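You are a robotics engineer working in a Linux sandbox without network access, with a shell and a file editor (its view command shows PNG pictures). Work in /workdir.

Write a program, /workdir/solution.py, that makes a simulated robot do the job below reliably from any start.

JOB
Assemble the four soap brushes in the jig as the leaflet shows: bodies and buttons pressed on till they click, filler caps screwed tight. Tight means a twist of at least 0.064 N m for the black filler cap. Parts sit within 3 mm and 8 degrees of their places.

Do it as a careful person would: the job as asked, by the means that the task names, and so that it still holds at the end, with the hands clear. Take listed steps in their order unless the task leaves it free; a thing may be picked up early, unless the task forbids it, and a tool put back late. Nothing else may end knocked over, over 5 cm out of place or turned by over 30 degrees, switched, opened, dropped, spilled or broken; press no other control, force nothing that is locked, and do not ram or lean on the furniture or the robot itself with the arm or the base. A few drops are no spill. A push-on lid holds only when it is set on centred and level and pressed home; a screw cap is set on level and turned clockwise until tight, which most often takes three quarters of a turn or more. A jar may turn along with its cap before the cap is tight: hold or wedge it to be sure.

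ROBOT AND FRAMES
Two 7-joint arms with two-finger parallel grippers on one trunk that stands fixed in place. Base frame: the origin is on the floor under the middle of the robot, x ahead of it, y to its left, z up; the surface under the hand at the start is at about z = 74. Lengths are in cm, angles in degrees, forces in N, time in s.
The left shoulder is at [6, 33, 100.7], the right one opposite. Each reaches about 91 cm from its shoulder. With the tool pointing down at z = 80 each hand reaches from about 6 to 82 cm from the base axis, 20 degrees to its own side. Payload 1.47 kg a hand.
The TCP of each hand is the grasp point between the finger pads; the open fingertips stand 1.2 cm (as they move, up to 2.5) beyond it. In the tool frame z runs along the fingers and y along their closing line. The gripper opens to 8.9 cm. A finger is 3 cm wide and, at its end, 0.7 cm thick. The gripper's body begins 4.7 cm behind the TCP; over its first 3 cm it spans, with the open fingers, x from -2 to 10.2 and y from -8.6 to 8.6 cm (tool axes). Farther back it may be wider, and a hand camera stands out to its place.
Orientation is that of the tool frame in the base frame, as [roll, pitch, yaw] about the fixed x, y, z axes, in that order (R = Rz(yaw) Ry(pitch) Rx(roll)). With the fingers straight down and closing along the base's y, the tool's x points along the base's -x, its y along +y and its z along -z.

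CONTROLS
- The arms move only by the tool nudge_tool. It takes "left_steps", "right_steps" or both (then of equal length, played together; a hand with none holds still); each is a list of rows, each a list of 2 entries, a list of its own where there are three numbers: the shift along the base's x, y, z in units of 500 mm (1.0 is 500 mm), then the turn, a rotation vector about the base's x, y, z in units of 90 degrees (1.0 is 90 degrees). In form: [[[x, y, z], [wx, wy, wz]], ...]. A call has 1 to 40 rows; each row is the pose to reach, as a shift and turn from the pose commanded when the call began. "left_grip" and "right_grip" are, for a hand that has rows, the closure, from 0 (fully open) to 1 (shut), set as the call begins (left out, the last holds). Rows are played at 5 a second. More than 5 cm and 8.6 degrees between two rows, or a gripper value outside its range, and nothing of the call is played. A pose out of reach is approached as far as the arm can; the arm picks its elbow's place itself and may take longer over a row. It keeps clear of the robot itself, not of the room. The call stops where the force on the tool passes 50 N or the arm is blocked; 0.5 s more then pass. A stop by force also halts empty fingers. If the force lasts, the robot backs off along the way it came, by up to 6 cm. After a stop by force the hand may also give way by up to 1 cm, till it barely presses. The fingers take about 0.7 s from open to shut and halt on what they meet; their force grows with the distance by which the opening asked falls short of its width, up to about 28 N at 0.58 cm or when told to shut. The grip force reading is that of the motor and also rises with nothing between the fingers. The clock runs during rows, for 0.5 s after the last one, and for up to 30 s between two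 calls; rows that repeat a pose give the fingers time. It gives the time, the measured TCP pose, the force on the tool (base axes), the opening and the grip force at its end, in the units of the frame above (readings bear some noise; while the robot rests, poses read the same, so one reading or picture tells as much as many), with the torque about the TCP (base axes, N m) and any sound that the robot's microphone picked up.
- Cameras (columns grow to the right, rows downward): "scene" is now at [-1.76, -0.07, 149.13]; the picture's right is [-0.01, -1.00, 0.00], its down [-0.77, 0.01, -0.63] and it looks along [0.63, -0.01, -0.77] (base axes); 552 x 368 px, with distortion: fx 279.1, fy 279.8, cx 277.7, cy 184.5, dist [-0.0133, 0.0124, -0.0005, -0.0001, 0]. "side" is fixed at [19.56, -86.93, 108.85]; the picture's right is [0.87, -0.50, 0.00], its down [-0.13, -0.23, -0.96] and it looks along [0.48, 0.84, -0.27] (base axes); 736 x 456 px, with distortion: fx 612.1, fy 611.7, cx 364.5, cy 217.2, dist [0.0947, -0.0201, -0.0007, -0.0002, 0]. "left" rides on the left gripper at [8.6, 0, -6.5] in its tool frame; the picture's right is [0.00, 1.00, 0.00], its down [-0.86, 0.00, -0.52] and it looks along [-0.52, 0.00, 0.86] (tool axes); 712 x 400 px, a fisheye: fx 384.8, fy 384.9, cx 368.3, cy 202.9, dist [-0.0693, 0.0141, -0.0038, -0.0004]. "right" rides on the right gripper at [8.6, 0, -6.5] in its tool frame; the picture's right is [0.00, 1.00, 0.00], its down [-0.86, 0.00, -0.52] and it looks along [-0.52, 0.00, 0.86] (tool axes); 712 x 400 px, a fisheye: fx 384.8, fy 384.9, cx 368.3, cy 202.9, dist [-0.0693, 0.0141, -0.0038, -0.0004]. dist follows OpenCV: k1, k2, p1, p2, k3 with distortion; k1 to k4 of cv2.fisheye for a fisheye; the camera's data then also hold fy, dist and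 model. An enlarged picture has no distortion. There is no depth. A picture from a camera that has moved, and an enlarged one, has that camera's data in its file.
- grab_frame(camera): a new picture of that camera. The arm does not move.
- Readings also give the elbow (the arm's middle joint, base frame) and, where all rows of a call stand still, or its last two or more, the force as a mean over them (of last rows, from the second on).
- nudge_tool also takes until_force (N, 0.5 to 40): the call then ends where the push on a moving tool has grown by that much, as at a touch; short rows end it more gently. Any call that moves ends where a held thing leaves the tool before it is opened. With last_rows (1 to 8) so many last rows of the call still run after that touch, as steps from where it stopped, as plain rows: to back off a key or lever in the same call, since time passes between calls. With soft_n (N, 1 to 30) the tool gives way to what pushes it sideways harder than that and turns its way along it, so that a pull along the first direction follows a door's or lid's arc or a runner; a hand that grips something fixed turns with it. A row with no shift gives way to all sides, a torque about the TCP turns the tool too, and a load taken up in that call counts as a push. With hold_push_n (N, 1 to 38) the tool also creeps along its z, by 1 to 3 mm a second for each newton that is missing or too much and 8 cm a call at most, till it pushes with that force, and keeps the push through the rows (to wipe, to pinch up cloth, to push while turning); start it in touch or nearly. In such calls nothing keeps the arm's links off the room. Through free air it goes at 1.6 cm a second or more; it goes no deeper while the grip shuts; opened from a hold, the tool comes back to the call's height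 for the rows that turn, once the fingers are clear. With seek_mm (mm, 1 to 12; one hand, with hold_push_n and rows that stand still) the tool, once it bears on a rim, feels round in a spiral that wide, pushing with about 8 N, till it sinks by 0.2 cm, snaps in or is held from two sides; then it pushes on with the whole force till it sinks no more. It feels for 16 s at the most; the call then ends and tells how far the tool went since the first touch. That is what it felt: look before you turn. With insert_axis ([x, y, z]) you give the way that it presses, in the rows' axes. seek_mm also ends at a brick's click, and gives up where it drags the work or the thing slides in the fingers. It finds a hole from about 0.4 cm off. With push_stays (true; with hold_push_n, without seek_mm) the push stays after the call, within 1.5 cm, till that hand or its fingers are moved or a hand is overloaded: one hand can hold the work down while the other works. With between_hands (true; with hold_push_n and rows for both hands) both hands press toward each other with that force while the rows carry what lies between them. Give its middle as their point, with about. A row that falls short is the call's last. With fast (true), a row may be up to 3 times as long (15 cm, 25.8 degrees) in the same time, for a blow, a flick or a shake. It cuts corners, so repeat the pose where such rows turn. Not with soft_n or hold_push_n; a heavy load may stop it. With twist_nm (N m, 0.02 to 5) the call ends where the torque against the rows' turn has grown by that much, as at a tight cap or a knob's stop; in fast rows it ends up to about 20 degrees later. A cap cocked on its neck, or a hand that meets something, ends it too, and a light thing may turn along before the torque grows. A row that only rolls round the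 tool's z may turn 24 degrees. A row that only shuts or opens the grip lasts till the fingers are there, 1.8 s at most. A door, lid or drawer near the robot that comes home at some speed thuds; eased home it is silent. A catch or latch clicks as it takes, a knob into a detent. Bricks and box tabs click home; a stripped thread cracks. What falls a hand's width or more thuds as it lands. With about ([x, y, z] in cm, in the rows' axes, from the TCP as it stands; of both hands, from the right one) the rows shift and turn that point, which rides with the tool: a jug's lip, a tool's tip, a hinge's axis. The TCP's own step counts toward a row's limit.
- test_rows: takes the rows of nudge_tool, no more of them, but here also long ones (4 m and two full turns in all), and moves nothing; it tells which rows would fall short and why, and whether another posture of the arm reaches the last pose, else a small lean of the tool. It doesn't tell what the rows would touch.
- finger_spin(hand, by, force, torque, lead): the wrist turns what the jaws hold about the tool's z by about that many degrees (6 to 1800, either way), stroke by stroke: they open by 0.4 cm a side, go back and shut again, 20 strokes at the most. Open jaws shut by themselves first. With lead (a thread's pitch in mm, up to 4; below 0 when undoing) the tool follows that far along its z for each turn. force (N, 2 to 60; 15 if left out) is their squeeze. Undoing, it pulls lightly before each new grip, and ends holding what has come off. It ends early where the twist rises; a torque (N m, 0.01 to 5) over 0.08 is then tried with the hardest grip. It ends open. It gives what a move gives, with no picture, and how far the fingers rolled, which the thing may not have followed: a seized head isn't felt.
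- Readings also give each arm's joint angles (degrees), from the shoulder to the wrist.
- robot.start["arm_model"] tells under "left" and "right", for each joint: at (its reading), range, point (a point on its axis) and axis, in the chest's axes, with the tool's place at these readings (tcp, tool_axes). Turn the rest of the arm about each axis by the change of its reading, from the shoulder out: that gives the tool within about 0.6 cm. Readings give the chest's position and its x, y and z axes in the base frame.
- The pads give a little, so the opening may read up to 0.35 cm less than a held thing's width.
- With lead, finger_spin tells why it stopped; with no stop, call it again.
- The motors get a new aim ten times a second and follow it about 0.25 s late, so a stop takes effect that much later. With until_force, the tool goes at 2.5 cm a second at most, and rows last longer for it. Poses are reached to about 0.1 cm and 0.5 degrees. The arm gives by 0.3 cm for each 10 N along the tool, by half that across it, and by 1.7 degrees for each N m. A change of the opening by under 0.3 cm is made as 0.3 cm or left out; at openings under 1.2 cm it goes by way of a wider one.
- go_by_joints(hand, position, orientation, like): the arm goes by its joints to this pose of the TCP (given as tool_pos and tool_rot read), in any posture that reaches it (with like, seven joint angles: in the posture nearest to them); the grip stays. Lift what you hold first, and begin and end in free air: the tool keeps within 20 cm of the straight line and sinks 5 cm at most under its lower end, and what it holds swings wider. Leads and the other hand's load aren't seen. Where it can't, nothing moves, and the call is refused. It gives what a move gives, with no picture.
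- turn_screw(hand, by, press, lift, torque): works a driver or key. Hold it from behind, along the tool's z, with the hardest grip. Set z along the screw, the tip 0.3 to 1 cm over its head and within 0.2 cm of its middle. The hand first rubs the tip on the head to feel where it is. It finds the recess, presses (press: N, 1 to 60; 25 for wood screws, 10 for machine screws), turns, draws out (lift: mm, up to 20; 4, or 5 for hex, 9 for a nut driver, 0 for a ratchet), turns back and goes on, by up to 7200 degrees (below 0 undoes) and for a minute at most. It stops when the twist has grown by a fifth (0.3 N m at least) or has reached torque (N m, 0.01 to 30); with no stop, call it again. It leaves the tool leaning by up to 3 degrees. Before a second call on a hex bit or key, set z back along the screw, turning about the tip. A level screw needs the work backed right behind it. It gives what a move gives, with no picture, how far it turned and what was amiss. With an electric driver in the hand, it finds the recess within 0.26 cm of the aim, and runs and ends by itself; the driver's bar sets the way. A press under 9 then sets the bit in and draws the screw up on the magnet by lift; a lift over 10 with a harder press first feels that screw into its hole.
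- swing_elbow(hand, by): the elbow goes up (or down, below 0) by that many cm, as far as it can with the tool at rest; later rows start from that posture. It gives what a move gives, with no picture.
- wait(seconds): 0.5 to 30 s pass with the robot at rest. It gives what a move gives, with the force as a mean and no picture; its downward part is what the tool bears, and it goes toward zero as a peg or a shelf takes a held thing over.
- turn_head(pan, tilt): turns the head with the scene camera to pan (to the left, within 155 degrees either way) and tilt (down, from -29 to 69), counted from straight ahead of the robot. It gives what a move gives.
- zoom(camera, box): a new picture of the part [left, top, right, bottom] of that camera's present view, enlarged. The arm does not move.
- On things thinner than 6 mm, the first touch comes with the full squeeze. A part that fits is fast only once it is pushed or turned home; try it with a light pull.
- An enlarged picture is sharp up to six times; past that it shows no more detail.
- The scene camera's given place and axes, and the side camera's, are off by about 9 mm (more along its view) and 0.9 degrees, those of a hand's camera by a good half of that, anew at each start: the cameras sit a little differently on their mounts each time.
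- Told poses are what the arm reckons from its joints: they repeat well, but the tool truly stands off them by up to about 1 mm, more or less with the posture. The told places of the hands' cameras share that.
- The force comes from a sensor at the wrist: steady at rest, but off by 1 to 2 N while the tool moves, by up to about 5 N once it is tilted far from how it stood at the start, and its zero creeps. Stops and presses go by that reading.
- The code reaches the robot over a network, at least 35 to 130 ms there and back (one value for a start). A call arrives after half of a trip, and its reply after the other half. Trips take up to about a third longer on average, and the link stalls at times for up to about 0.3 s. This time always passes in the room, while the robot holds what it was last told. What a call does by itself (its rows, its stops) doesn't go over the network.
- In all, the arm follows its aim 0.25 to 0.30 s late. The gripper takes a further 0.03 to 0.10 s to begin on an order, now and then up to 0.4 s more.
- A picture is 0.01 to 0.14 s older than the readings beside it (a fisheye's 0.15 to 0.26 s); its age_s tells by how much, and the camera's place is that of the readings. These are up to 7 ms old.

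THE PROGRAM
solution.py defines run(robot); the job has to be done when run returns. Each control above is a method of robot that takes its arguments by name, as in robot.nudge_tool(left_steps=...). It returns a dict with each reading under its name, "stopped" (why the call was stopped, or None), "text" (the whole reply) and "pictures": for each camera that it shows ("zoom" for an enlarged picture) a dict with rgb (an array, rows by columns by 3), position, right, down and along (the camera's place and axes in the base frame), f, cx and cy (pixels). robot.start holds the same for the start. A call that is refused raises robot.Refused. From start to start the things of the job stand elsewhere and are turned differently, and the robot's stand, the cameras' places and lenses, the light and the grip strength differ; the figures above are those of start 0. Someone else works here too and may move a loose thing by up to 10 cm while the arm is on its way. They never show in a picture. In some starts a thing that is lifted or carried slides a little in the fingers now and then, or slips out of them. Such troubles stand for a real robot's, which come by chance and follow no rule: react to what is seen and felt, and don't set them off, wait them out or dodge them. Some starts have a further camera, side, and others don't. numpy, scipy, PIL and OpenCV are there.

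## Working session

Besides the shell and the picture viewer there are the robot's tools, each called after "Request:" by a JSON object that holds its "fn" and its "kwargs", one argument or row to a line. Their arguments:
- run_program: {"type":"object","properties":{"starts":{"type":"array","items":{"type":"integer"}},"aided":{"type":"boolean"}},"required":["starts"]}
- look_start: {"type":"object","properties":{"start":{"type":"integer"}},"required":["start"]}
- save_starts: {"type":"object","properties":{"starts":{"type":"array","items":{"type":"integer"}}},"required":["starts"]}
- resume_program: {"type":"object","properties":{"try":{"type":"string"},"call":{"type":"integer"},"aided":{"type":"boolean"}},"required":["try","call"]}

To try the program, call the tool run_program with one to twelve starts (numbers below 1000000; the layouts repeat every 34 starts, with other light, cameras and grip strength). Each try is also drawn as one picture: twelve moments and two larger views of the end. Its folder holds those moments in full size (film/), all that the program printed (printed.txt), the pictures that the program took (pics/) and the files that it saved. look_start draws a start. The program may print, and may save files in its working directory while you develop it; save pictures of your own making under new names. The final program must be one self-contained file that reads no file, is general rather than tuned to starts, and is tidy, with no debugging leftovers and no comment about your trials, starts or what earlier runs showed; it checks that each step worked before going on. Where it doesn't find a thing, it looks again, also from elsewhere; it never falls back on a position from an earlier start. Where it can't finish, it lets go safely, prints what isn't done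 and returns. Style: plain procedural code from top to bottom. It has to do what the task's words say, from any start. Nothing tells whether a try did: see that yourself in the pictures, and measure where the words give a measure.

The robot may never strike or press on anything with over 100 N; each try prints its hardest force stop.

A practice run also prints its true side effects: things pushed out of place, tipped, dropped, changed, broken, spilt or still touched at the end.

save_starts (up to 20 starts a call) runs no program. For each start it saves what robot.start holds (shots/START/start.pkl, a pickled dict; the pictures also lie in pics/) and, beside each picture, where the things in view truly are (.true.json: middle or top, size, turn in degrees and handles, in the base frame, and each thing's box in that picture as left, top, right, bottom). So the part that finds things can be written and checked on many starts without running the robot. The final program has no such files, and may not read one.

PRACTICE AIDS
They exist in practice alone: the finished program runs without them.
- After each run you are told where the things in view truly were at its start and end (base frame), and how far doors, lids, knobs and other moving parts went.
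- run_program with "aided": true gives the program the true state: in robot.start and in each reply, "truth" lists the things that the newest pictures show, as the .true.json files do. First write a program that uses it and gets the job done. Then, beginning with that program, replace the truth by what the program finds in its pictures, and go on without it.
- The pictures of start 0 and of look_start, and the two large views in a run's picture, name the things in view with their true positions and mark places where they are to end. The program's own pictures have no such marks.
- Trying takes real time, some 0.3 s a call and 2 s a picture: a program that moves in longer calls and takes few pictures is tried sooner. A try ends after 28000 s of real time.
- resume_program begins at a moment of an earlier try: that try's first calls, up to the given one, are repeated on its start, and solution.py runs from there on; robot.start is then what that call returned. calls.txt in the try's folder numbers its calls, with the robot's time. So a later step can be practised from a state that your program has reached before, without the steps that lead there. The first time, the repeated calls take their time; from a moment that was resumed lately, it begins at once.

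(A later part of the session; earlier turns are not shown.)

View /workdir/v/a.png

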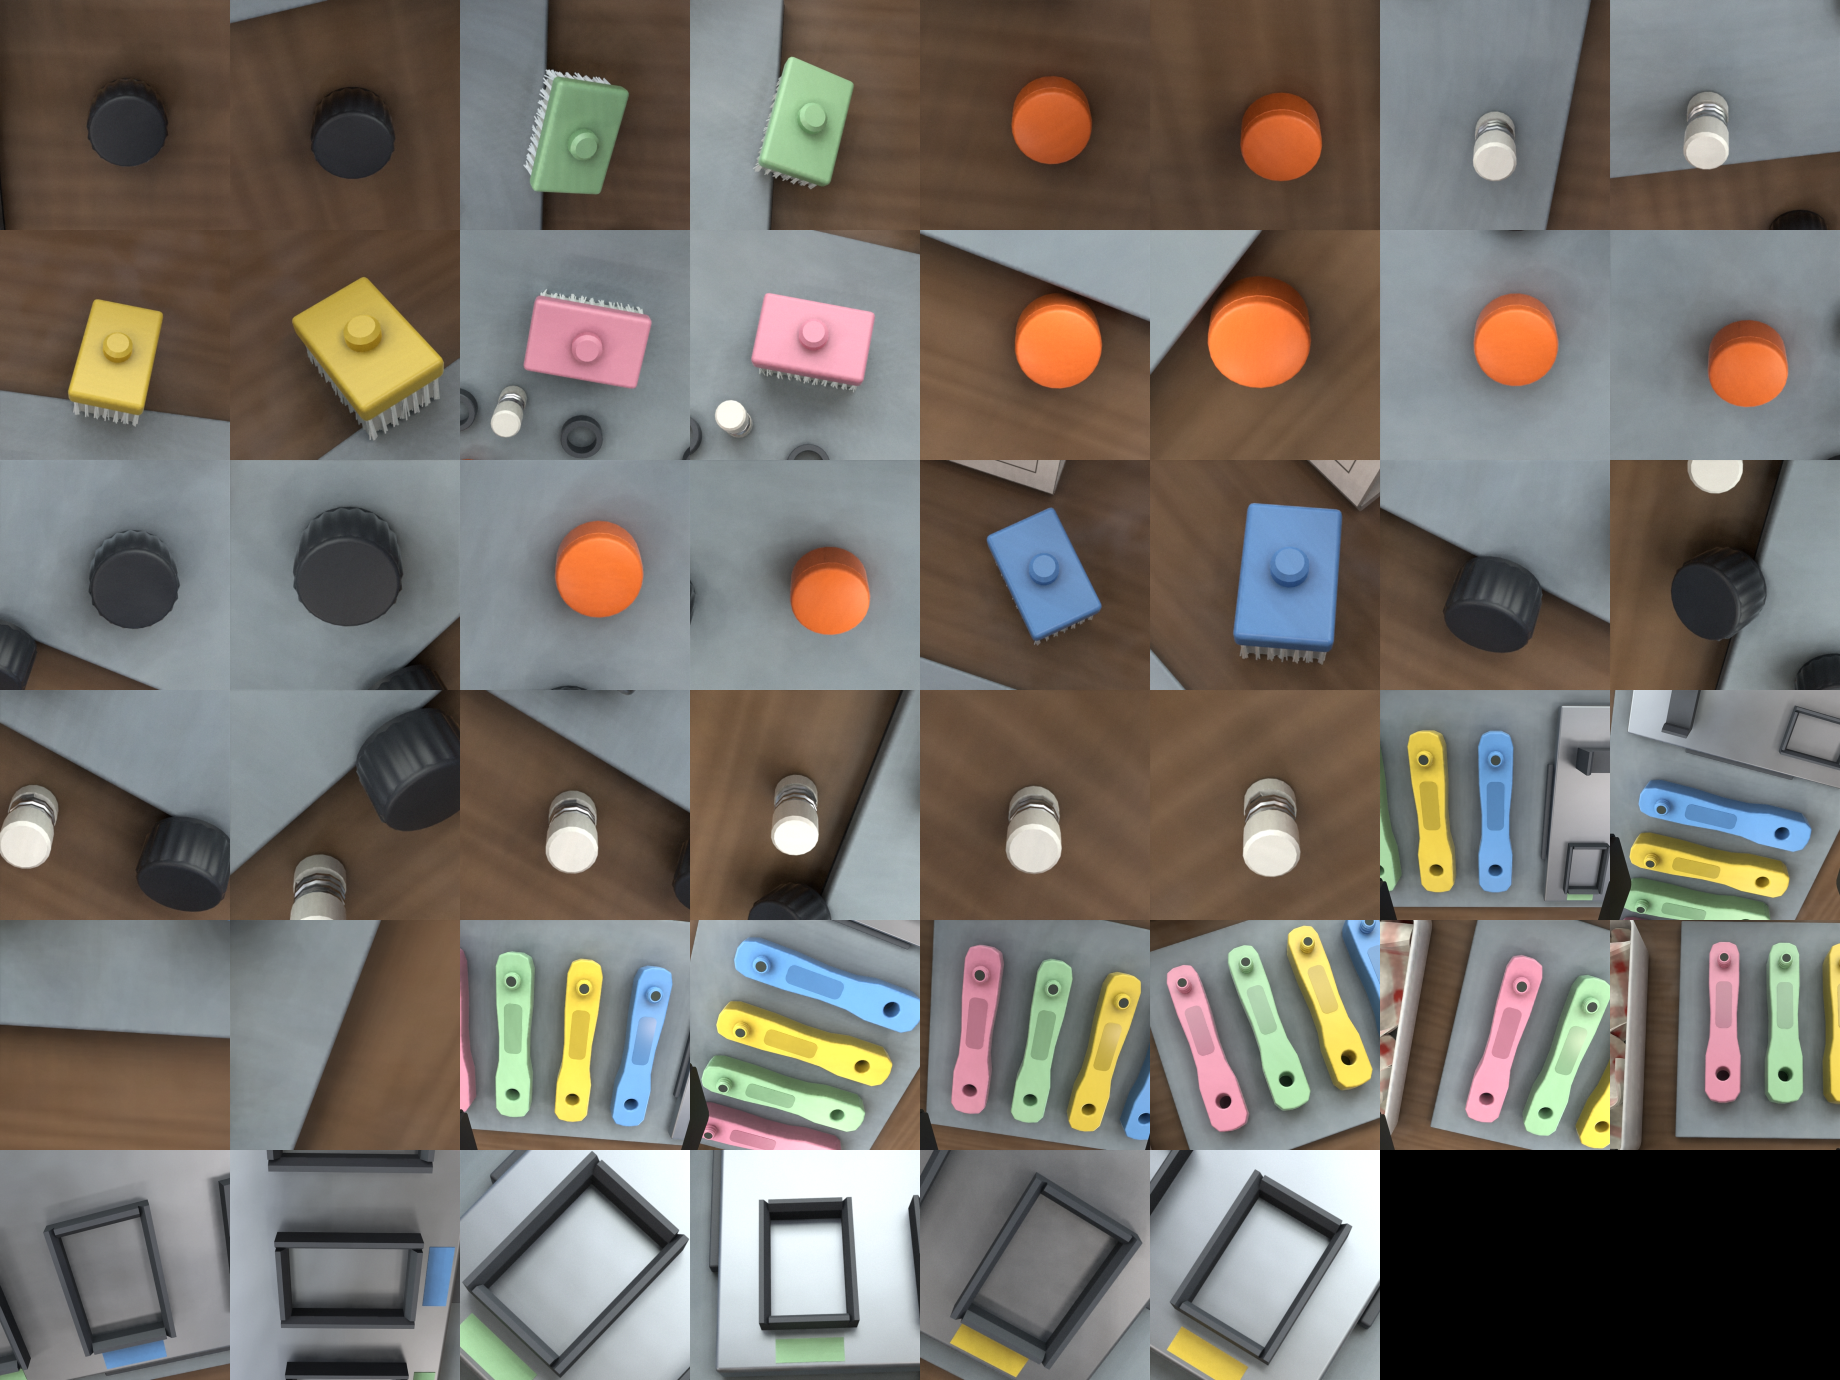

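View /workdir/v/b.png

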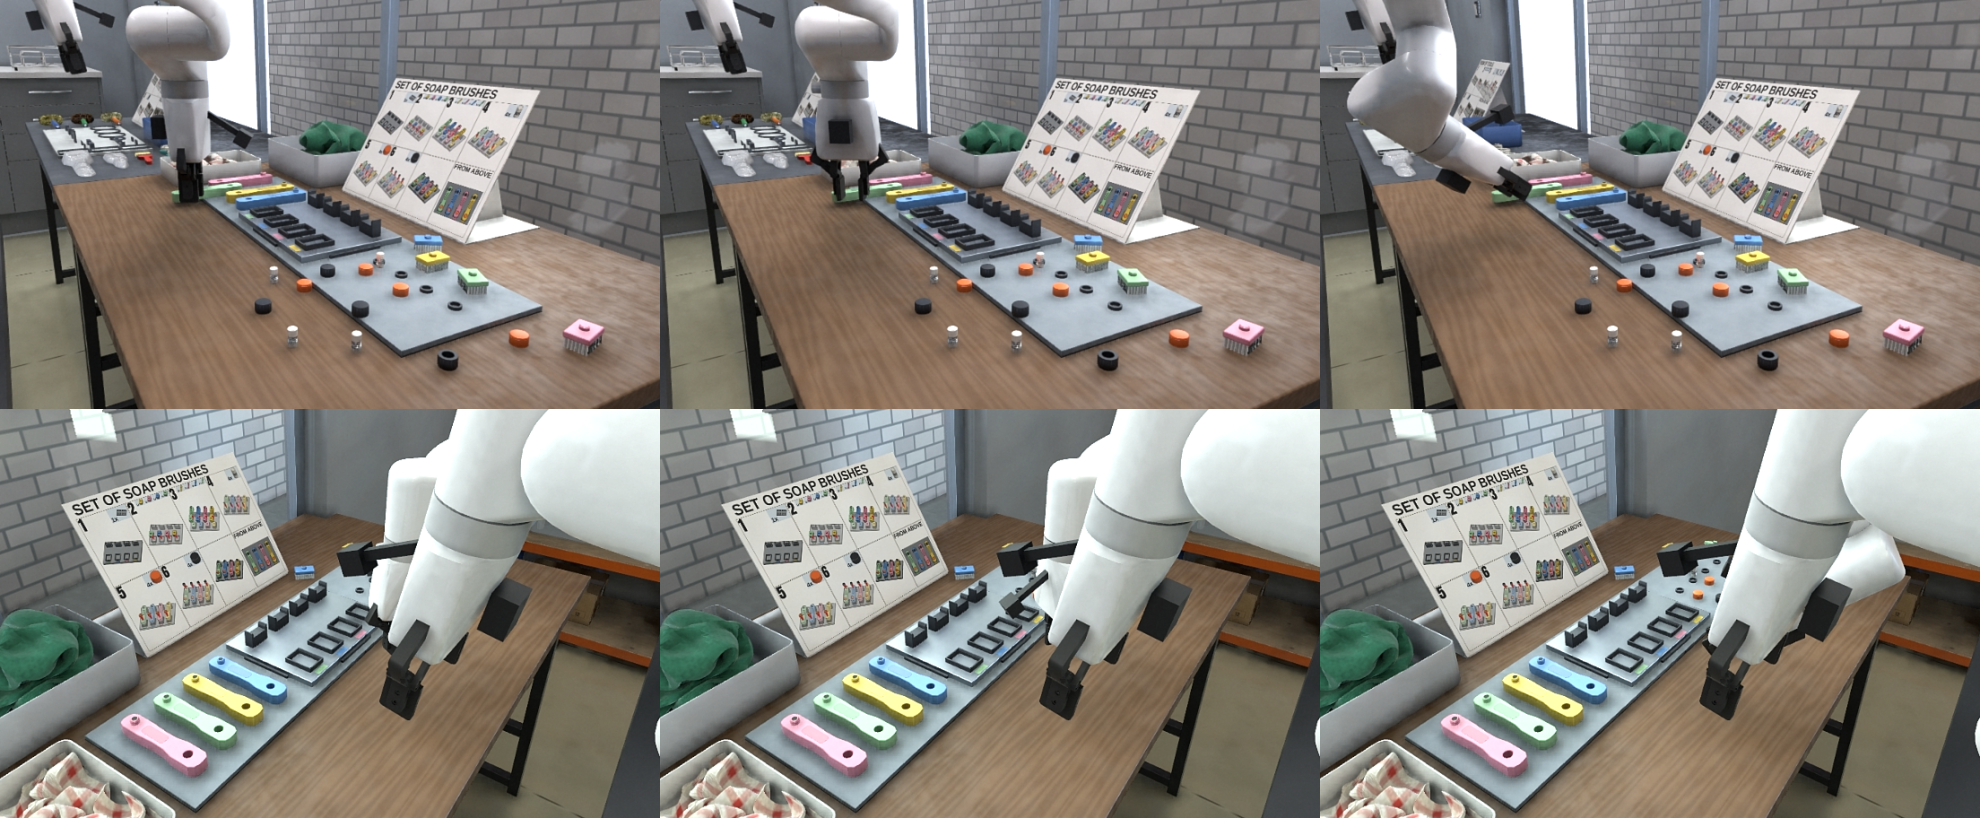

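```bash
cd /workdir && ls && wc -l src/*.py dev/*.py && cat src/10_core.py
```

```text
dev
pics
runs
shots
solution.py
src
start0
v
  184 src/10_core.py
  187 src/20_camera.py
  178 src/30_space.py
  181 src/40_survey.py
   16 src/dev_log.py
   96 dev/base.py
   38 dev/cal1.py
   31 dev/d1.py
   29 dev/e1.py
   36 dev/e2.py
   34 dev/e3.py
   29 dev/e4.py
   28 dev/e5.py
   14 dev/e6.py
   20 dev/e7.py
   13 dev/lib.py
   19 dev/mont.py
   35 dev/off.py
   36 dev/tri.py
    8 dev/truth.py
 1212 total
"""Assembles four soap brushes in their jig, in the order of the leaflet.

Lengths are in cm, angles in degrees, forces in N. A pose is a 4 x 4 matrix. The jig's frame has
its origin on the plate in the middle of the row of pockets, with x toward the cradles. A part's
frame has its origin in the middle of its underside (a body's: under its bore), with z upward.
"""
import cv2
import numpy as np
from scipy import ndimage
from scipy.optimize import least_squares
from scipy.spatial.transform import Rotation

HANDS = ("left", "right")
SHOULDER = {"left": np.array([6.0, 33.0, 100.7]), "right": np.array([6.0, -33.0, 100.7])}
FULL_OPENING = 8.88
UP = np.array([0.0, 0.0, 1.0])
HUES = {"green": 122.0, "blue": 211.0, "pink": 341.0, "yellow": 49.0, "orange": 17.0}
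BRUSH_COLOURS = ("green", "blue", "pink", "yellow")

TABLE_Z = 74.0
PLATE_HEIGHT = 2.1
MAT_HEIGHT = 0.9
STATION_Y = (9.9, 3.3, -3.3, -9.9)
LABEL_X = -3.72
NECK_X = 11.2

state = {}


# ---------------------------------------------------------------- geometry

def turn(axis, angle):
    """Rotation matrix about a named base axis or about a vector."""
    if isinstance(axis, str):
        axis = np.eye(3)["xyz".index(axis)]
    return Rotation.from_rotvec(np.asarray(axis, float) * angle, degrees=True).as_matrix()


def pose_of(position=(0, 0, 0), rotation=np.eye(3)):
    pose = np.eye(4)
    pose[:3, :3], pose[:3, 3] = rotation, position
    return pose


def shifted(pose, shift):
    return pose_of(pose[:3, 3] + shift, pose[:3, :3])


def inverse(pose):
    return np.linalg.inv(pose)


def carried(pose, points):
    """Points given in a frame, expressed outside it. Takes one pose or a stack of them."""
    points = np.asarray(points, float)
    origin = pose[..., :3, 3] if points.ndim == 1 else pose[..., None, :3, 3]
    return points @ np.swapaxes(pose[..., :3, :3], -1, -2) + origin


def unit(vectors):
    return vectors / np.maximum(np.linalg.norm(vectors, axis=-1, keepdims=True), 1e-9)


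def wrap(angle):
    return (angle + 180.0) % 360.0 - 180.0


def heading(vectors):
    return np.degrees(np.arctan2(vectors[..., 1], vectors[..., 0]))


def angle_between(first, second):
    return np.degrees(np.arccos(np.clip(np.sum(first * second, axis=-1), -1.0, 1.0)))


def rotation_vector(rotation):
    return Rotation.from_matrix(rotation).as_rotvec(degrees=True)


def tool_rotation(yaw, tilt=0.0):
    """Fingers down with the camera on the side that yaw points to; tilt swings them that way."""
    return turn("z", yaw) @ turn("y", -tilt) @ np.diag([1.0, -1.0, -1.0])


def fingertip(width):
    """How far the fingertips stand beyond the TCP at an opening."""
    return np.interp(width, [0, 1.2, 2.2, 3.2, 4, 5, 7, FULL_OPENING],
                     [2.46, 2.53, 2.53, 2.5, 2.44, 2.27, 1.89, 1.24])


CAMERA_MOUNT = pose_of([8.62, 0.0, -6.45], turn("y", -31.2) @ turn("z", 90))


# ---------------------------------------------------------------- moving the arms

def command(name, **arguments):
    state["reply"] = getattr(state["robot"], name)(**arguments)
    return state["reply"]


def reading(hand, name):
    return np.array(state["reply"][hand + "_" + name], float)


def tool_pose(hand):
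    rotation = Rotation.from_euler("xyz", reading(hand, "tool_rot"), degrees=True)
    return pose_of(reading(hand, "tool_pos"), rotation.as_matrix())


def rows_for(poses, base):
    return [[((pose[:3, 3] - base[:3, 3]) / 50).tolist(),
             (rotation_vector(pose[:3, :3] @ base[:3, :3].T) / 90).tolist()] for pose in poses]


def play(hand, poses, width=None, loaded=False, **options):
    """Plays poses as rows and keeps track of the commanded pose. Returns why it stopped, if so."""
    if width is not None:
        options[hand + "_grip"] = float(np.clip(1 - width / FULL_OPENING, 0, 1))
    options[hand + "_steps"] = rows_for(poses, state["aim"][hand])
    reply = command("nudge_tool", **options)
    state["clicked"] |= "heard: snap" in reply["text"]
    state["dropped"] |= "left the tool" in (reply["stopped"] or "")
    error = tool_pose(hand)[:3, 3] - poses[-1][:3, 3]
    if reply["stopped"] or (not loaded and np.linalg.norm(error) > 0.5):
        state["aim"][hand], state["trust"][hand] = tool_pose(hand), 1
        return reply["stopped"] or "fell short"
    state["aim"][hand] = poses[-1]
    if not loaded:
        state["trust"][hand] = min(state["trust"][hand] + 1, 4)
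        twist = rotation_vector(tool_pose(hand)[:3, :3] @ poses[-1][:3, :3].T)
        share = 1 / state["trust"][hand]
        state["aim"][hand] = pose_of(poses[-1][:3, 3] + share * error,
                                     turn(twist, share / 2) @ poses[-1][:3, :3])
    return None


def lean_and_yaw(pose):
    """Splits the tool's orientation into a lean (a level rotation vector) and a yaw."""
    axis = np.cross(-UP, pose[:3, 2])
    lean = unit(axis) * angle_between(-UP, pose[:3, 2])
    return lean, heading(turn(lean, -1) @ pose[:3, 0])


def between(hand, start, end, step=4.0, wrist=0.0):
    """Rows from start to end. The yaw goes the way round that keeps the last joint in range."""
    (lean0, yaw0), (lean1, yaw1) = lean_and_yaw(start), lean_and_yaw(end)
    bearing0, bearing1 = (heading(pose[:3, 3] - SHOULDER[hand]) for pose in (start, end))
    yaw0 = bearing0 + wrist + wrap(yaw0 - bearing0 - wrist)
    yaw1 = bearing1 + wrap(yaw1 - bearing1)
    if abs(wrap(yaw1 - yaw0)) < 20:
        yaw1 = yaw0 + wrap(yaw1 - yaw0)
    way = end[:3, 3] - start[:3, 3]
    count = int(max(np.linalg.norm(way) / step,
                    np.hypot(np.linalg.norm(lean1 - lean0), yaw1 - yaw0) / 7.5)) + 1
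    return [pose_of(start[:3, 3] + way * share,
                    turn(lean0 + (lean1 - lean0) * share, 1)
                    @ tool_rotation(yaw0 + (yaw1 - yaw0) * share))
            for share in np.arange(1, count + 1) / count]


def move(hand, *waypoints, width=None, settle=0, step=4.0):
    """Goes through free air by straight legs. Returns why it stopped, if it did."""
    wrist = reading(hand, "joint angles")[6] * (1 if hand == "left" else -1)
    poses, start = [], state["aim"][hand]
    for waypoint in waypoints:
        leg = between(hand, start, waypoint, step, wrist if abs(wrist) > 120 else 0.0)
        if len(leg) > 2:
            leg = (between(hand, start, leg[0], step / 2, wrist) + leg[1:-1]
                   + between(hand, leg[-2], waypoint, step / 2.5))
        poses += leg
        start = waypoint
    poses += [start] * settle
    while poses:
        turns = [np.linalg.norm(row[1]) for row in rows_for(poses[:40], state["aim"][hand])]
        count = next((index for index, size in enumerate(turns) if size > 1.8), len(turns))
        stopped = play(hand, poses[:count], width)
        if stopped:
            return stopped
        poses = poses[count:]
    return None


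def set_width(hand, width):
    return play(hand, [state["aim"][hand]], width, loaded=True)
```

```bash
cd /workdir && cat src/20_camera.py src/30_space.py
```

```text
# ---------------------------------------------------------------- cameras

def view_of(camera, picture):
    """A picture with its camera's corrected pose and with its colour cast taken out."""
    axes = np.array([picture["right"], picture["down"], picture["along"]], float).T
    told = pose_of(picture["position"], Rotation.from_matrix(axes).as_matrix())
    return {"camera": camera, "told": told, "pose": told @ state["mount_error"][camera],
            "tool": told @ inverse(CAMERA_MOUNT),
            "image": picture["rgb"].astype(np.float32) * state["white"][camera],
            "focal": np.array([picture["f"], picture.get("fy", picture["f"])]),
            "middle": np.array([picture["cx"], picture["cy"]]),
            "model": picture.get("model"), "dist": picture.get("dist")}


def project(view, points):
    local = (np.asarray(points, float) - view["pose"][:3, 3]) @ view["pose"][:3, :3]
    flat = local[..., :2] / np.maximum(local[..., 2:], 1e-3)
    radius = np.maximum(np.linalg.norm(flat, axis=-1, keepdims=True), 1e-9)
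    if view["model"] == "fisheye":
        angle = np.arctan(radius)
        flat = flat * angle / radius * np.polyval([*view["dist"][::-1], 1.0], angle ** 2)
    elif view["model"]:
        flat = flat * np.polyval([view["dist"][1], view["dist"][0], 1.0], radius ** 2)
    return flat * view["focal"] + view["middle"]


def in_picture(view, pixels, margin=2):
    size = np.array(view["image"].shape[1::-1])
    return np.all((pixels > margin) & (pixels < size - 1 - margin), axis=-1)


def sample(image, pixels, border=cv2.BORDER_REPLICATE):
    """Reads an image at a two-dimensional array of pixels."""
    pixels = np.clip(pixels, -5000, 5000).astype(np.float32)
    return cv2.remap(image, pixels[..., 0], pixels[..., 1], cv2.INTER_LINEAR, borderMode=border)


def take(camera, points=None):
    """A new picture; with points, enlarged on them. A hand's picture is retaken until it is still."""
    robot = state["robot"]
    for _ in range(4):
        lens = dict(state["lens"][camera])
        if camera in HANDS:
            before = tool_pose(camera)
            lens["pose"] = before @ CAMERA_MOUNT @ state["mount_error"][camera]
        if points is None:
            view = view_of(camera, robot.grab_frame(camera=camera)["pictures"][camera])
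            state["lens"][camera] = view
        else:
            pixels, size = project(lens, points), np.array(lens["image"].shape[1::-1])
            low = np.clip(pixels.min(0), 0, size - 40)
            high = np.clip(pixels.max(0), low + 40, size)
            box = [int(value) for value in (*low, *high)]
            view = view_of(camera, robot.zoom(camera=camera, box=box)["pictures"]["zoom"])
        if camera not in HANDS or np.linalg.norm(view["tool"][:3, 3] - before[:3, 3]) < 0.07:
            break
        command("wait", seconds=0.5)
    return view


def around(point, radius):
    return point + radius * np.vstack([np.eye(3), -np.eye(3)])


def floor_grid(frame, xs, ys, height, cell):
    """A level grid of points in a frame; rows run along its x, columns along its y."""
    x, y = np.meshgrid(np.arange(*xs, cell), np.arange(*ys, cell), indexing="ij")
    return carried(frame, np.stack([x, y, np.full_like(x, height)], -1).reshape(-1, 3)).reshape(*x.shape, 3)


def from_above(view, grid):
    return sample(view["image"], project(view, grid), cv2.BORDER_CONSTANT)


def blur(image, sigma):
    return cv2.GaussianBlur(image.astype(np.float32), (0, 0), sigma)


def ramp(values, low, high):
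    return np.clip((values - low) / (high - low), 0, 1)


def hue_and_saturation(image):
    hsv = cv2.cvtColor(np.maximum(image, 1).astype(np.float32), cv2.COLOR_RGB2HSV)
    return hsv[..., 0], hsv[..., 1] * hsv[..., 2] / (hsv[..., 2] + 8)


def colour_mask(image, colour):
    """How much each pixel looks like the plastic of that colour, from 0 to 1."""
    hue, saturation = hue_and_saturation(image)
    spread, least = {"green": (45, 0.14), "blue": (28, 0.30), "pink": (22, 0.24),
                     "yellow": (13, 0.42), "orange": (16, 0.58)}[colour]
    return (ramp(np.abs(wrap(hue - HUES[colour])), spread + 4, spread - 4)
            * ramp(saturation, least - 0.05, least + 0.05))


# ---------------------------------------------------------------- finding the jig

def label_points(jig):
    return carried(jig, [[LABEL_X, y, 0.05] for y in STATION_Y])


def tint_of(image):
    """Colour without brightness; a colour cast only adds a constant to it."""
    logs = np.log(image + 12)
    return logs - logs.mean(-1, keepdims=True)


def label_tints():
    """The direction in which each label's colour differs from grey, one column a colour."""
    hsv = np.float32([[[HUES[colour], 0.5, 200] for colour in BRUSH_COLOURS]])
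    return unit(tint_of(cv2.cvtColor(hsv, cv2.COLOR_HSV2RGB)[0])).T


def search_jig(view):
    """Finds the row of four coloured labels. Returns how clear it is and the jig's rough pose."""
    cell, best = 0.2, (0.0, None)
    for yaw in range(-30, 31, 3):
        frame = pose_of([60, 0, TABLE_Z + PLATE_HEIGHT], turn("z", yaw))
        grid = floor_grid(frame, (-35, 35), (-50, 50), 0, cell)
        tint = tint_of(cv2.blur(from_above(view, grid), (11, 3))) @ label_tints()
        beside = [np.roll(tint, shift, (0, 1)) for shift in ((0, 16), (0, -16), (8, 0), (-8, 0))]
        label = tint - np.max(beside, axis=0)
        stations = np.array([np.roll(label, -round(y / cell), 1) for y in STATION_Y])
        row = np.minimum(stations.max(-1).min(0), stations.max(0).min(-1))
        if row.max() > best[0]:
            middle = grid[np.unravel_index(row.argmax(), row.shape)]
            best = (row.max(), pose_of(middle, frame[:3, :3]) @ pose_of([-LABEL_X, 0, 0]))
    return best


def find_labels(view, jig, slack):
    """The pixel and the colour of each label that is wholly seen within slack of its place."""
    cell, found = 0.04, {}
    for index, y in enumerate(STATION_Y):
        eye = carried(inverse(jig), view["pose"][:3, 3])
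        grid = floor_grid(jig, (LABEL_X - 1 - slack, LABEL_X + 1 + slack), (y - 3.2, y + 3.2), 0.05, cell)
        if eye[0] - LABEL_X > 0.36 * eye[2] or not in_picture(view, project(view, grid[40:-40, 30:-30])).all():
            continue
        image = blur(from_above(view, grid), 1.5)
        shade = image / np.maximum(image.mean(-1, keepdims=True), 0.6 * np.percentile(image, 75))
        shade -= shade.mean(-1, keepdims=True)
        strengths = (shade - np.median(shade, axis=(0, 1))) @ label_tints()
        for colour, strength in zip(BRUSH_COLOURS, np.moveaxis(strengths, -1, 0)):
            level = np.sort(strength, axis=None)[-int(1.2 / cell ** 2)]
            count, _, boxes, middles = cv2.connectedComponentsWithStats(np.uint8(strength > 0.55 * level))
            for box, middle in zip(boxes[1:count] * cell, middles[1:count]):
                whole = 2.5 < box[2] < 3.3 and 0.7 < box[3] < 1.6 and box[4] * cell > 0.7 * box[2] * box[3]
                if whole and level > found.get(index, (0.1,))[0]:
                    point = sample(grid.astype(np.float32), middle[None, None])[0, 0]
                    found[index] = (level, project(view, point), colour)
    return {index: label[1:] for index, label in found.items()}


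def mount_pose(error):
    return pose_of(error[:3], turn(error[3:6], 1))


def fit_mount(views, labels, jig, jig_is_known):
    """Fits a camera's mounting error, and the jig's pose unless it is known, to the labels' pixels."""
    def jig_pose(values):
        return pose_of(jig[:3, 3] + values[6:9], turn("z", values[9]) @ jig[:3, :3])

    def misfit(values):
        points, gaps = label_points(jig_pose(values)), []
        for view, found in zip(views, labels):
            pixels = project(dict(view, pose=view["told"] @ mount_pose(values)), points)
            gaps += [pixels[index] - pixel for index, (pixel, _) in found.items()]
        spread = [0.5] * 6 + ([0.001] * 4 if jig_is_known else [5, 5, 0.04, 5])
        return np.concatenate(gaps + [0.5 * values / spread])

    result = least_squares(misfit, np.zeros(10), loss="soft_l1")
    return mount_pose(result.x), jig_pose(result.x), np.median(np.abs(result.fun[:-10]))


def balance_white(camera, views, jig):
    """Sets a camera's colour gains so that the mat beside the jig shows its own faint blue."""
    colours = []
    for view in views:
        grid = floor_grid(jig, (-6, 16), (-41, 41), MAT_HEIGHT - PLATE_HEIGHT, 0.5)
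        beside = np.abs(carried(inverse(jig), grid.reshape(-1, 3))[:, 1]) > 16
        image = from_above(view, grid).reshape(-1, 3)
        colours.append(image[beside & (image.min(-1) > 50)])
    tint = np.median(tint_of(np.concatenate(colours)), axis=0)
    state["white"][camera] *= np.float32([0.955, 1.01, 1.035] / np.exp(1.1 * tint))


# ---------------------------------------------------------------- room to move

def box_corners(xs, ys, zs):
    return np.array([[x, y, z] for x in xs for y in ys for z in zs], float)


def disc_corners(radius, zs, x=0.0, y=0.0):
    angles = np.radians(np.arange(0, 360, 30))
    return np.array([[x + radius * np.cos(a), y + radius * np.sin(a), z] for a in angles for z in zs])


MAT_Z, FLOOR_Z = MAT_HEIGHT - PLATE_HEIGHT, -PLATE_HEIGHT
MAT = box_corners((-6.2, 17.2), (-42, 42), (FLOOR_Z, MAT_Z))
PLATE = box_corners((-4.4, 15.4), (-13.7, 13.7), (MAT_Z, 0))
FENCES = [box_corners((-5.1, 16.1), (-5, 5), (MAT_Z, -0.3)), box_corners((0.5, 10.5), (-14.4, 14.4), (MAT_Z, -0.3))]
POCKETS = [box_corners((-2.78, 2.78), (y - 1.98, y + 1.98), (0, 1.05)) for y in STATION_Y]
CRADLES = [box_corners((10.3, 12.1), (y - 2.1, y + 2.1), (0, 3.25)) for y in STATION_Y]
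HOLDERS = [disc_corners(0.95, (MAT_Z, MAT_Z + 0.45), 6.5, -19.4 - 5.8 * index) for index in range(4)]
BINS = [box_corners((20.5, 46), (26, 60), (FLOOR_Z, 8.5)), box_corners((-10, 18), (46, 66), (FLOOR_Z, 4.5))]
LEAFLET = [box_corners((25 + 0.42 * rise, 46), (-29, 27), (FLOOR_Z, FLOOR_Z + rise + 1.5))
           for rise in np.arange(0, 28, 1.5)]
BLOCKS = {
    "pad": [box_corners((-2.3, 2.3), (-1.5, 1.5), (0, 2.2)), disc_corners(0.6, (2.2, 2.6))],
    "body": [box_corners((-2.7, 3), (-1.72, 1.72), (0, 2)), box_corners((3, 13.35), (-1.5, 1.5), (0, 2)),
             disc_corners(0.7, (2, 2.8), NECK_X)],
    "plunger": [disc_corners(0.6, (0, 2.4))],
    "button": [disc_corners(1.1, (0, 1.3))],
    "cap": [disc_corners(1.1, (0, 1.4))],
}
MAP_CELL, MAP_CORNER, MAP_SIZE = 0.1, np.array([-45.0, -75.0]), (920, 1500)


def map_cells(points):
    bench = state["bench"]
    flat = (points[..., :2] - bench[:2, 3]) @ bench[:2, :2]
    return np.clip(np.rint((flat - MAP_CORNER) / MAP_CELL), 0, np.array(MAP_SIZE) - 1).astype(np.int32)


def height_map(blocks):
    """Heights above the floor of the table with convex blocks standing on it."""
    heights = np.full(MAP_SIZE, state["bench"][2, 3] + FLOOR_Z, np.float32)
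    for block in sorted(blocks, key=lambda corners: corners[:, 2].max()):
        hull = cv2.convexHull(np.ascontiguousarray(map_cells(block)[:, ::-1]))
        cv2.fillConvexPoly(heights, hull, float(block[:, 2].max()))
    return heights


def height_at(heights, points):
    cells = map_cells(points)
    return heights[cells[..., 0], cells[..., 1]]


def blocks_of(part):
    return [carried(part["pose"], block) for block in BLOCKS[part["kind"]]]


def obstacles(*ignored):
    """Height maps of all but the ignored parts, widened by a narrow and by a wide margin."""
    blocks = [carried(state["bench"], block)
              for block in [MAT, PLATE] + FENCES + POCKETS + CRADLES + HOLDERS + BINS + LEAFLET]
    for part in state["parts"]:
        if not any(part is other for other in ignored):
            blocks += blocks_of(part)
    heights = height_map(blocks)
    return [cv2.dilate(heights, cv2.getStructuringElement(cv2.MORPH_ELLIPSE, (size, size))) for size in (3, 15)]


def finger_points(narrow, wide):
    """The outside of both fingers as they move between two openings, in the tool's frame."""
    tip, points = fingertip(narrow), []
    for side in (-1, 1):
        for y in np.linspace(narrow / 2, wide / 2 + 0.72, 3):
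            points += [[x, side * y, tip] for x in np.linspace(-1.5, 1.5, 7)]
            points += [[x, side * y, tip - back] for x in (-1.5, 1.5) for back in (0.6, 1.2, 2, 3)]
        points += [[x, side * (wide / 2 + 1.45), tip - back] for x in (-1.3, -0.45, 0.45, 1.3) for back in (1.2, 2.4)]
    return np.array(points)


def hand_points(wide):
    """The outside of the knuckles, the gripper's body, the camera and the wrist, in the tool's frame."""
    points = [[x, y, z] for z, out in ((-1.2, 2.7), (-3, 4.2)) for x in (-1.9, 1.9)
              for y in np.linspace(-wide / 2 - out, wide / 2 + out, 7)]
    points += [[x, y, z] for z in (-4.7, -7.7) for x in (-2, 2) for y in np.linspace(-1, 1, 9) * (4.6 + wide / 2)]
    points += [[x, y, z] for z in (-4.7, -8) for x in (6, 10.2) for y in (-3, -1, 1, 3)]
    return np.vstack([points, disc_corners(3.9, (-9, -12)), disc_corners(5.5, (-15,)), disc_corners(6.5, (-20,))])


def clearance(poses, points, heights):
    """How far the lowest of the points stays above the map at each pose."""
    placed = carried(poses, points)
    return np.min(placed[..., 2] - height_at(heights, placed), axis=-1)


def stretch(hand, poses):
    """Distance from the shoulder to the wrist, which is 64.9 when the arm is straight."""
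    to_shoulder = SHOULDER[hand] - carried(poses, [0, 0, -24.7])
    along = np.sum(to_shoulder * poses[..., :3, 2], axis=-1)
    return np.hypot(along, np.sqrt(np.sum(to_shoulder ** 2, axis=-1) - along ** 2) - 7.6)


def strain(hand, poses):
    """How awkward poses are for an arm; infinite where it should not go."""
    length = stretch(hand, poses)
    outward = poses[..., :3, 3] - SHOULDER[hand]
    wind = np.abs(wrap(heading(poses[..., :3, 0] + poses[..., :3, 2] * poses[..., 2:3, 0]) - heading(outward)))
    lean = angle_between(poses[..., :3, 2], -UP)
    cost = (3 * ramp(length, 61, 64.3) ** 2 + ramp(length, 36, 28) + (wind / 110) ** 2
            + (lean / 40) ** 2 + 2 * ramp(wind, 125, 155))
    allowed = (length < 64.3) & (length > 26) & (wind < np.interp(lean, [25, 45], [155, 60])) & (lean < 57)
    return np.where(allowed, cost, np.inf)


def travel(hand, goal, width=None, load=None, settle=1):
    """Goes to a pose, over whatever lies between. The load is the part in the hand."""
    for other in HANDS:
        if other != hand and state["busy"] == other:
            park(other)
    state["busy"] = hand
    start, opening = state["aim"][hand], max(float(reading(hand, "width")), width or 0)
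    points = [finger_points(0, opening), hand_points(opening)]
    if load:
        points += [carried(load["grasp"], block) for block in BLOCKS[load["kind"]]]
    way = np.array(between(hand, start, goal, step=0.7))
    way = np.array([step for pair in zip([start, *way], way) for step in between(hand, *pair, step=0.35)])
    lack = 1.2 - clearance(way, np.vstack(points), obstacles(load)[1])
    height = np.max(np.where(lack > 0, way[:, 2, 3] + lack, 0))
    corners = [shifted(pose, UP * (height - pose[2, 3])) for pose in (start, goal) if height > pose[2, 3] + 0.2]
    return move(hand, *corners, goal, width=width, settle=settle)


def park(hand):
    """Takes a hand to its side of the table, out of the other's way and of the head's view."""
    goal = pose_of([34, SHOULDER[hand][1] * 1.45, 103], tool_rotation(0, 10))
    state["busy"] = None
    if "bench" in state:
        travel(hand, goal, settle=0)
    else:
        move(hand, goal)
    state["busy"] = None


def eye_pose(point, yaw, tilt, distance, above):
    """The tool pose that has a point so many degrees above the middle of the hand's picture."""
    rotation = tool_rotation(yaw, tilt)
    sight = rotation @ CAMERA_MOUNT[:3, :3] @ turn("x", above)[:, 2]
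    return pose_of(point - sight * distance - rotation @ CAMERA_MOUNT[:3, 3], rotation)


def viewpoint(hand, point, distance, earlier=()):
    """A clear pose to look at a point from, at an angle to the earlier views."""
    bearing = heading(point - SHOULDER[hand])
    poses = np.array([eye_pose(point, bearing + yaw, tilt, distance, above) for yaw in range(-75, 76, 15)
                      for tilt in range(0, 46, 9) for above in (-8, 0, 8, 15)])
    sights = unit(carried(poses, CAMERA_MOUNT[:3, 3]) - point)
    points = np.vstack([finger_points(FULL_OPENING, FULL_OPENING), hand_points(FULL_OPENING)])
    heights = obstacles()[1]
    cost = strain(hand, poses) + ((angle_between(sights, UP) - 27) / 12) ** 2
    cost += np.where(clearance(poses, points, heights) < 1.5, np.inf, 0) + 3 * ramp(stretch(hand, poses), 60, 63)
    lines = point + sights[:, None] * np.arange(3.0, 12.0, 0.5)[:, None]
    cost += 5 * np.any(lines[..., 2] < height_at(heights, lines), axis=1)
    for view in earlier:
        cost += 6 * ramp(angle_between(sights, unit(view["pose"][:3, 3] - point)), 36, 0)
    return poses[np.argmin(cost)] if np.isfinite(cost.min()) else None


def nearer_hand(point):
    return min(HANDS, key=lambda hand: np.linalg.norm(point - SHOULDER[hand]) - 4 * (hand == state["busy"]))


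def look(hand, point, radius, distance, earlier=()):
    """An enlarged picture of a place from a new viewpoint, or None if there is no such viewpoint."""
    pose = viewpoint(hand, point, distance, earlier)
    if pose is None:
        return None
    travel(hand, pose, width=FULL_OPENING, settle=2)
    return take(hand, around(point, radius))
```

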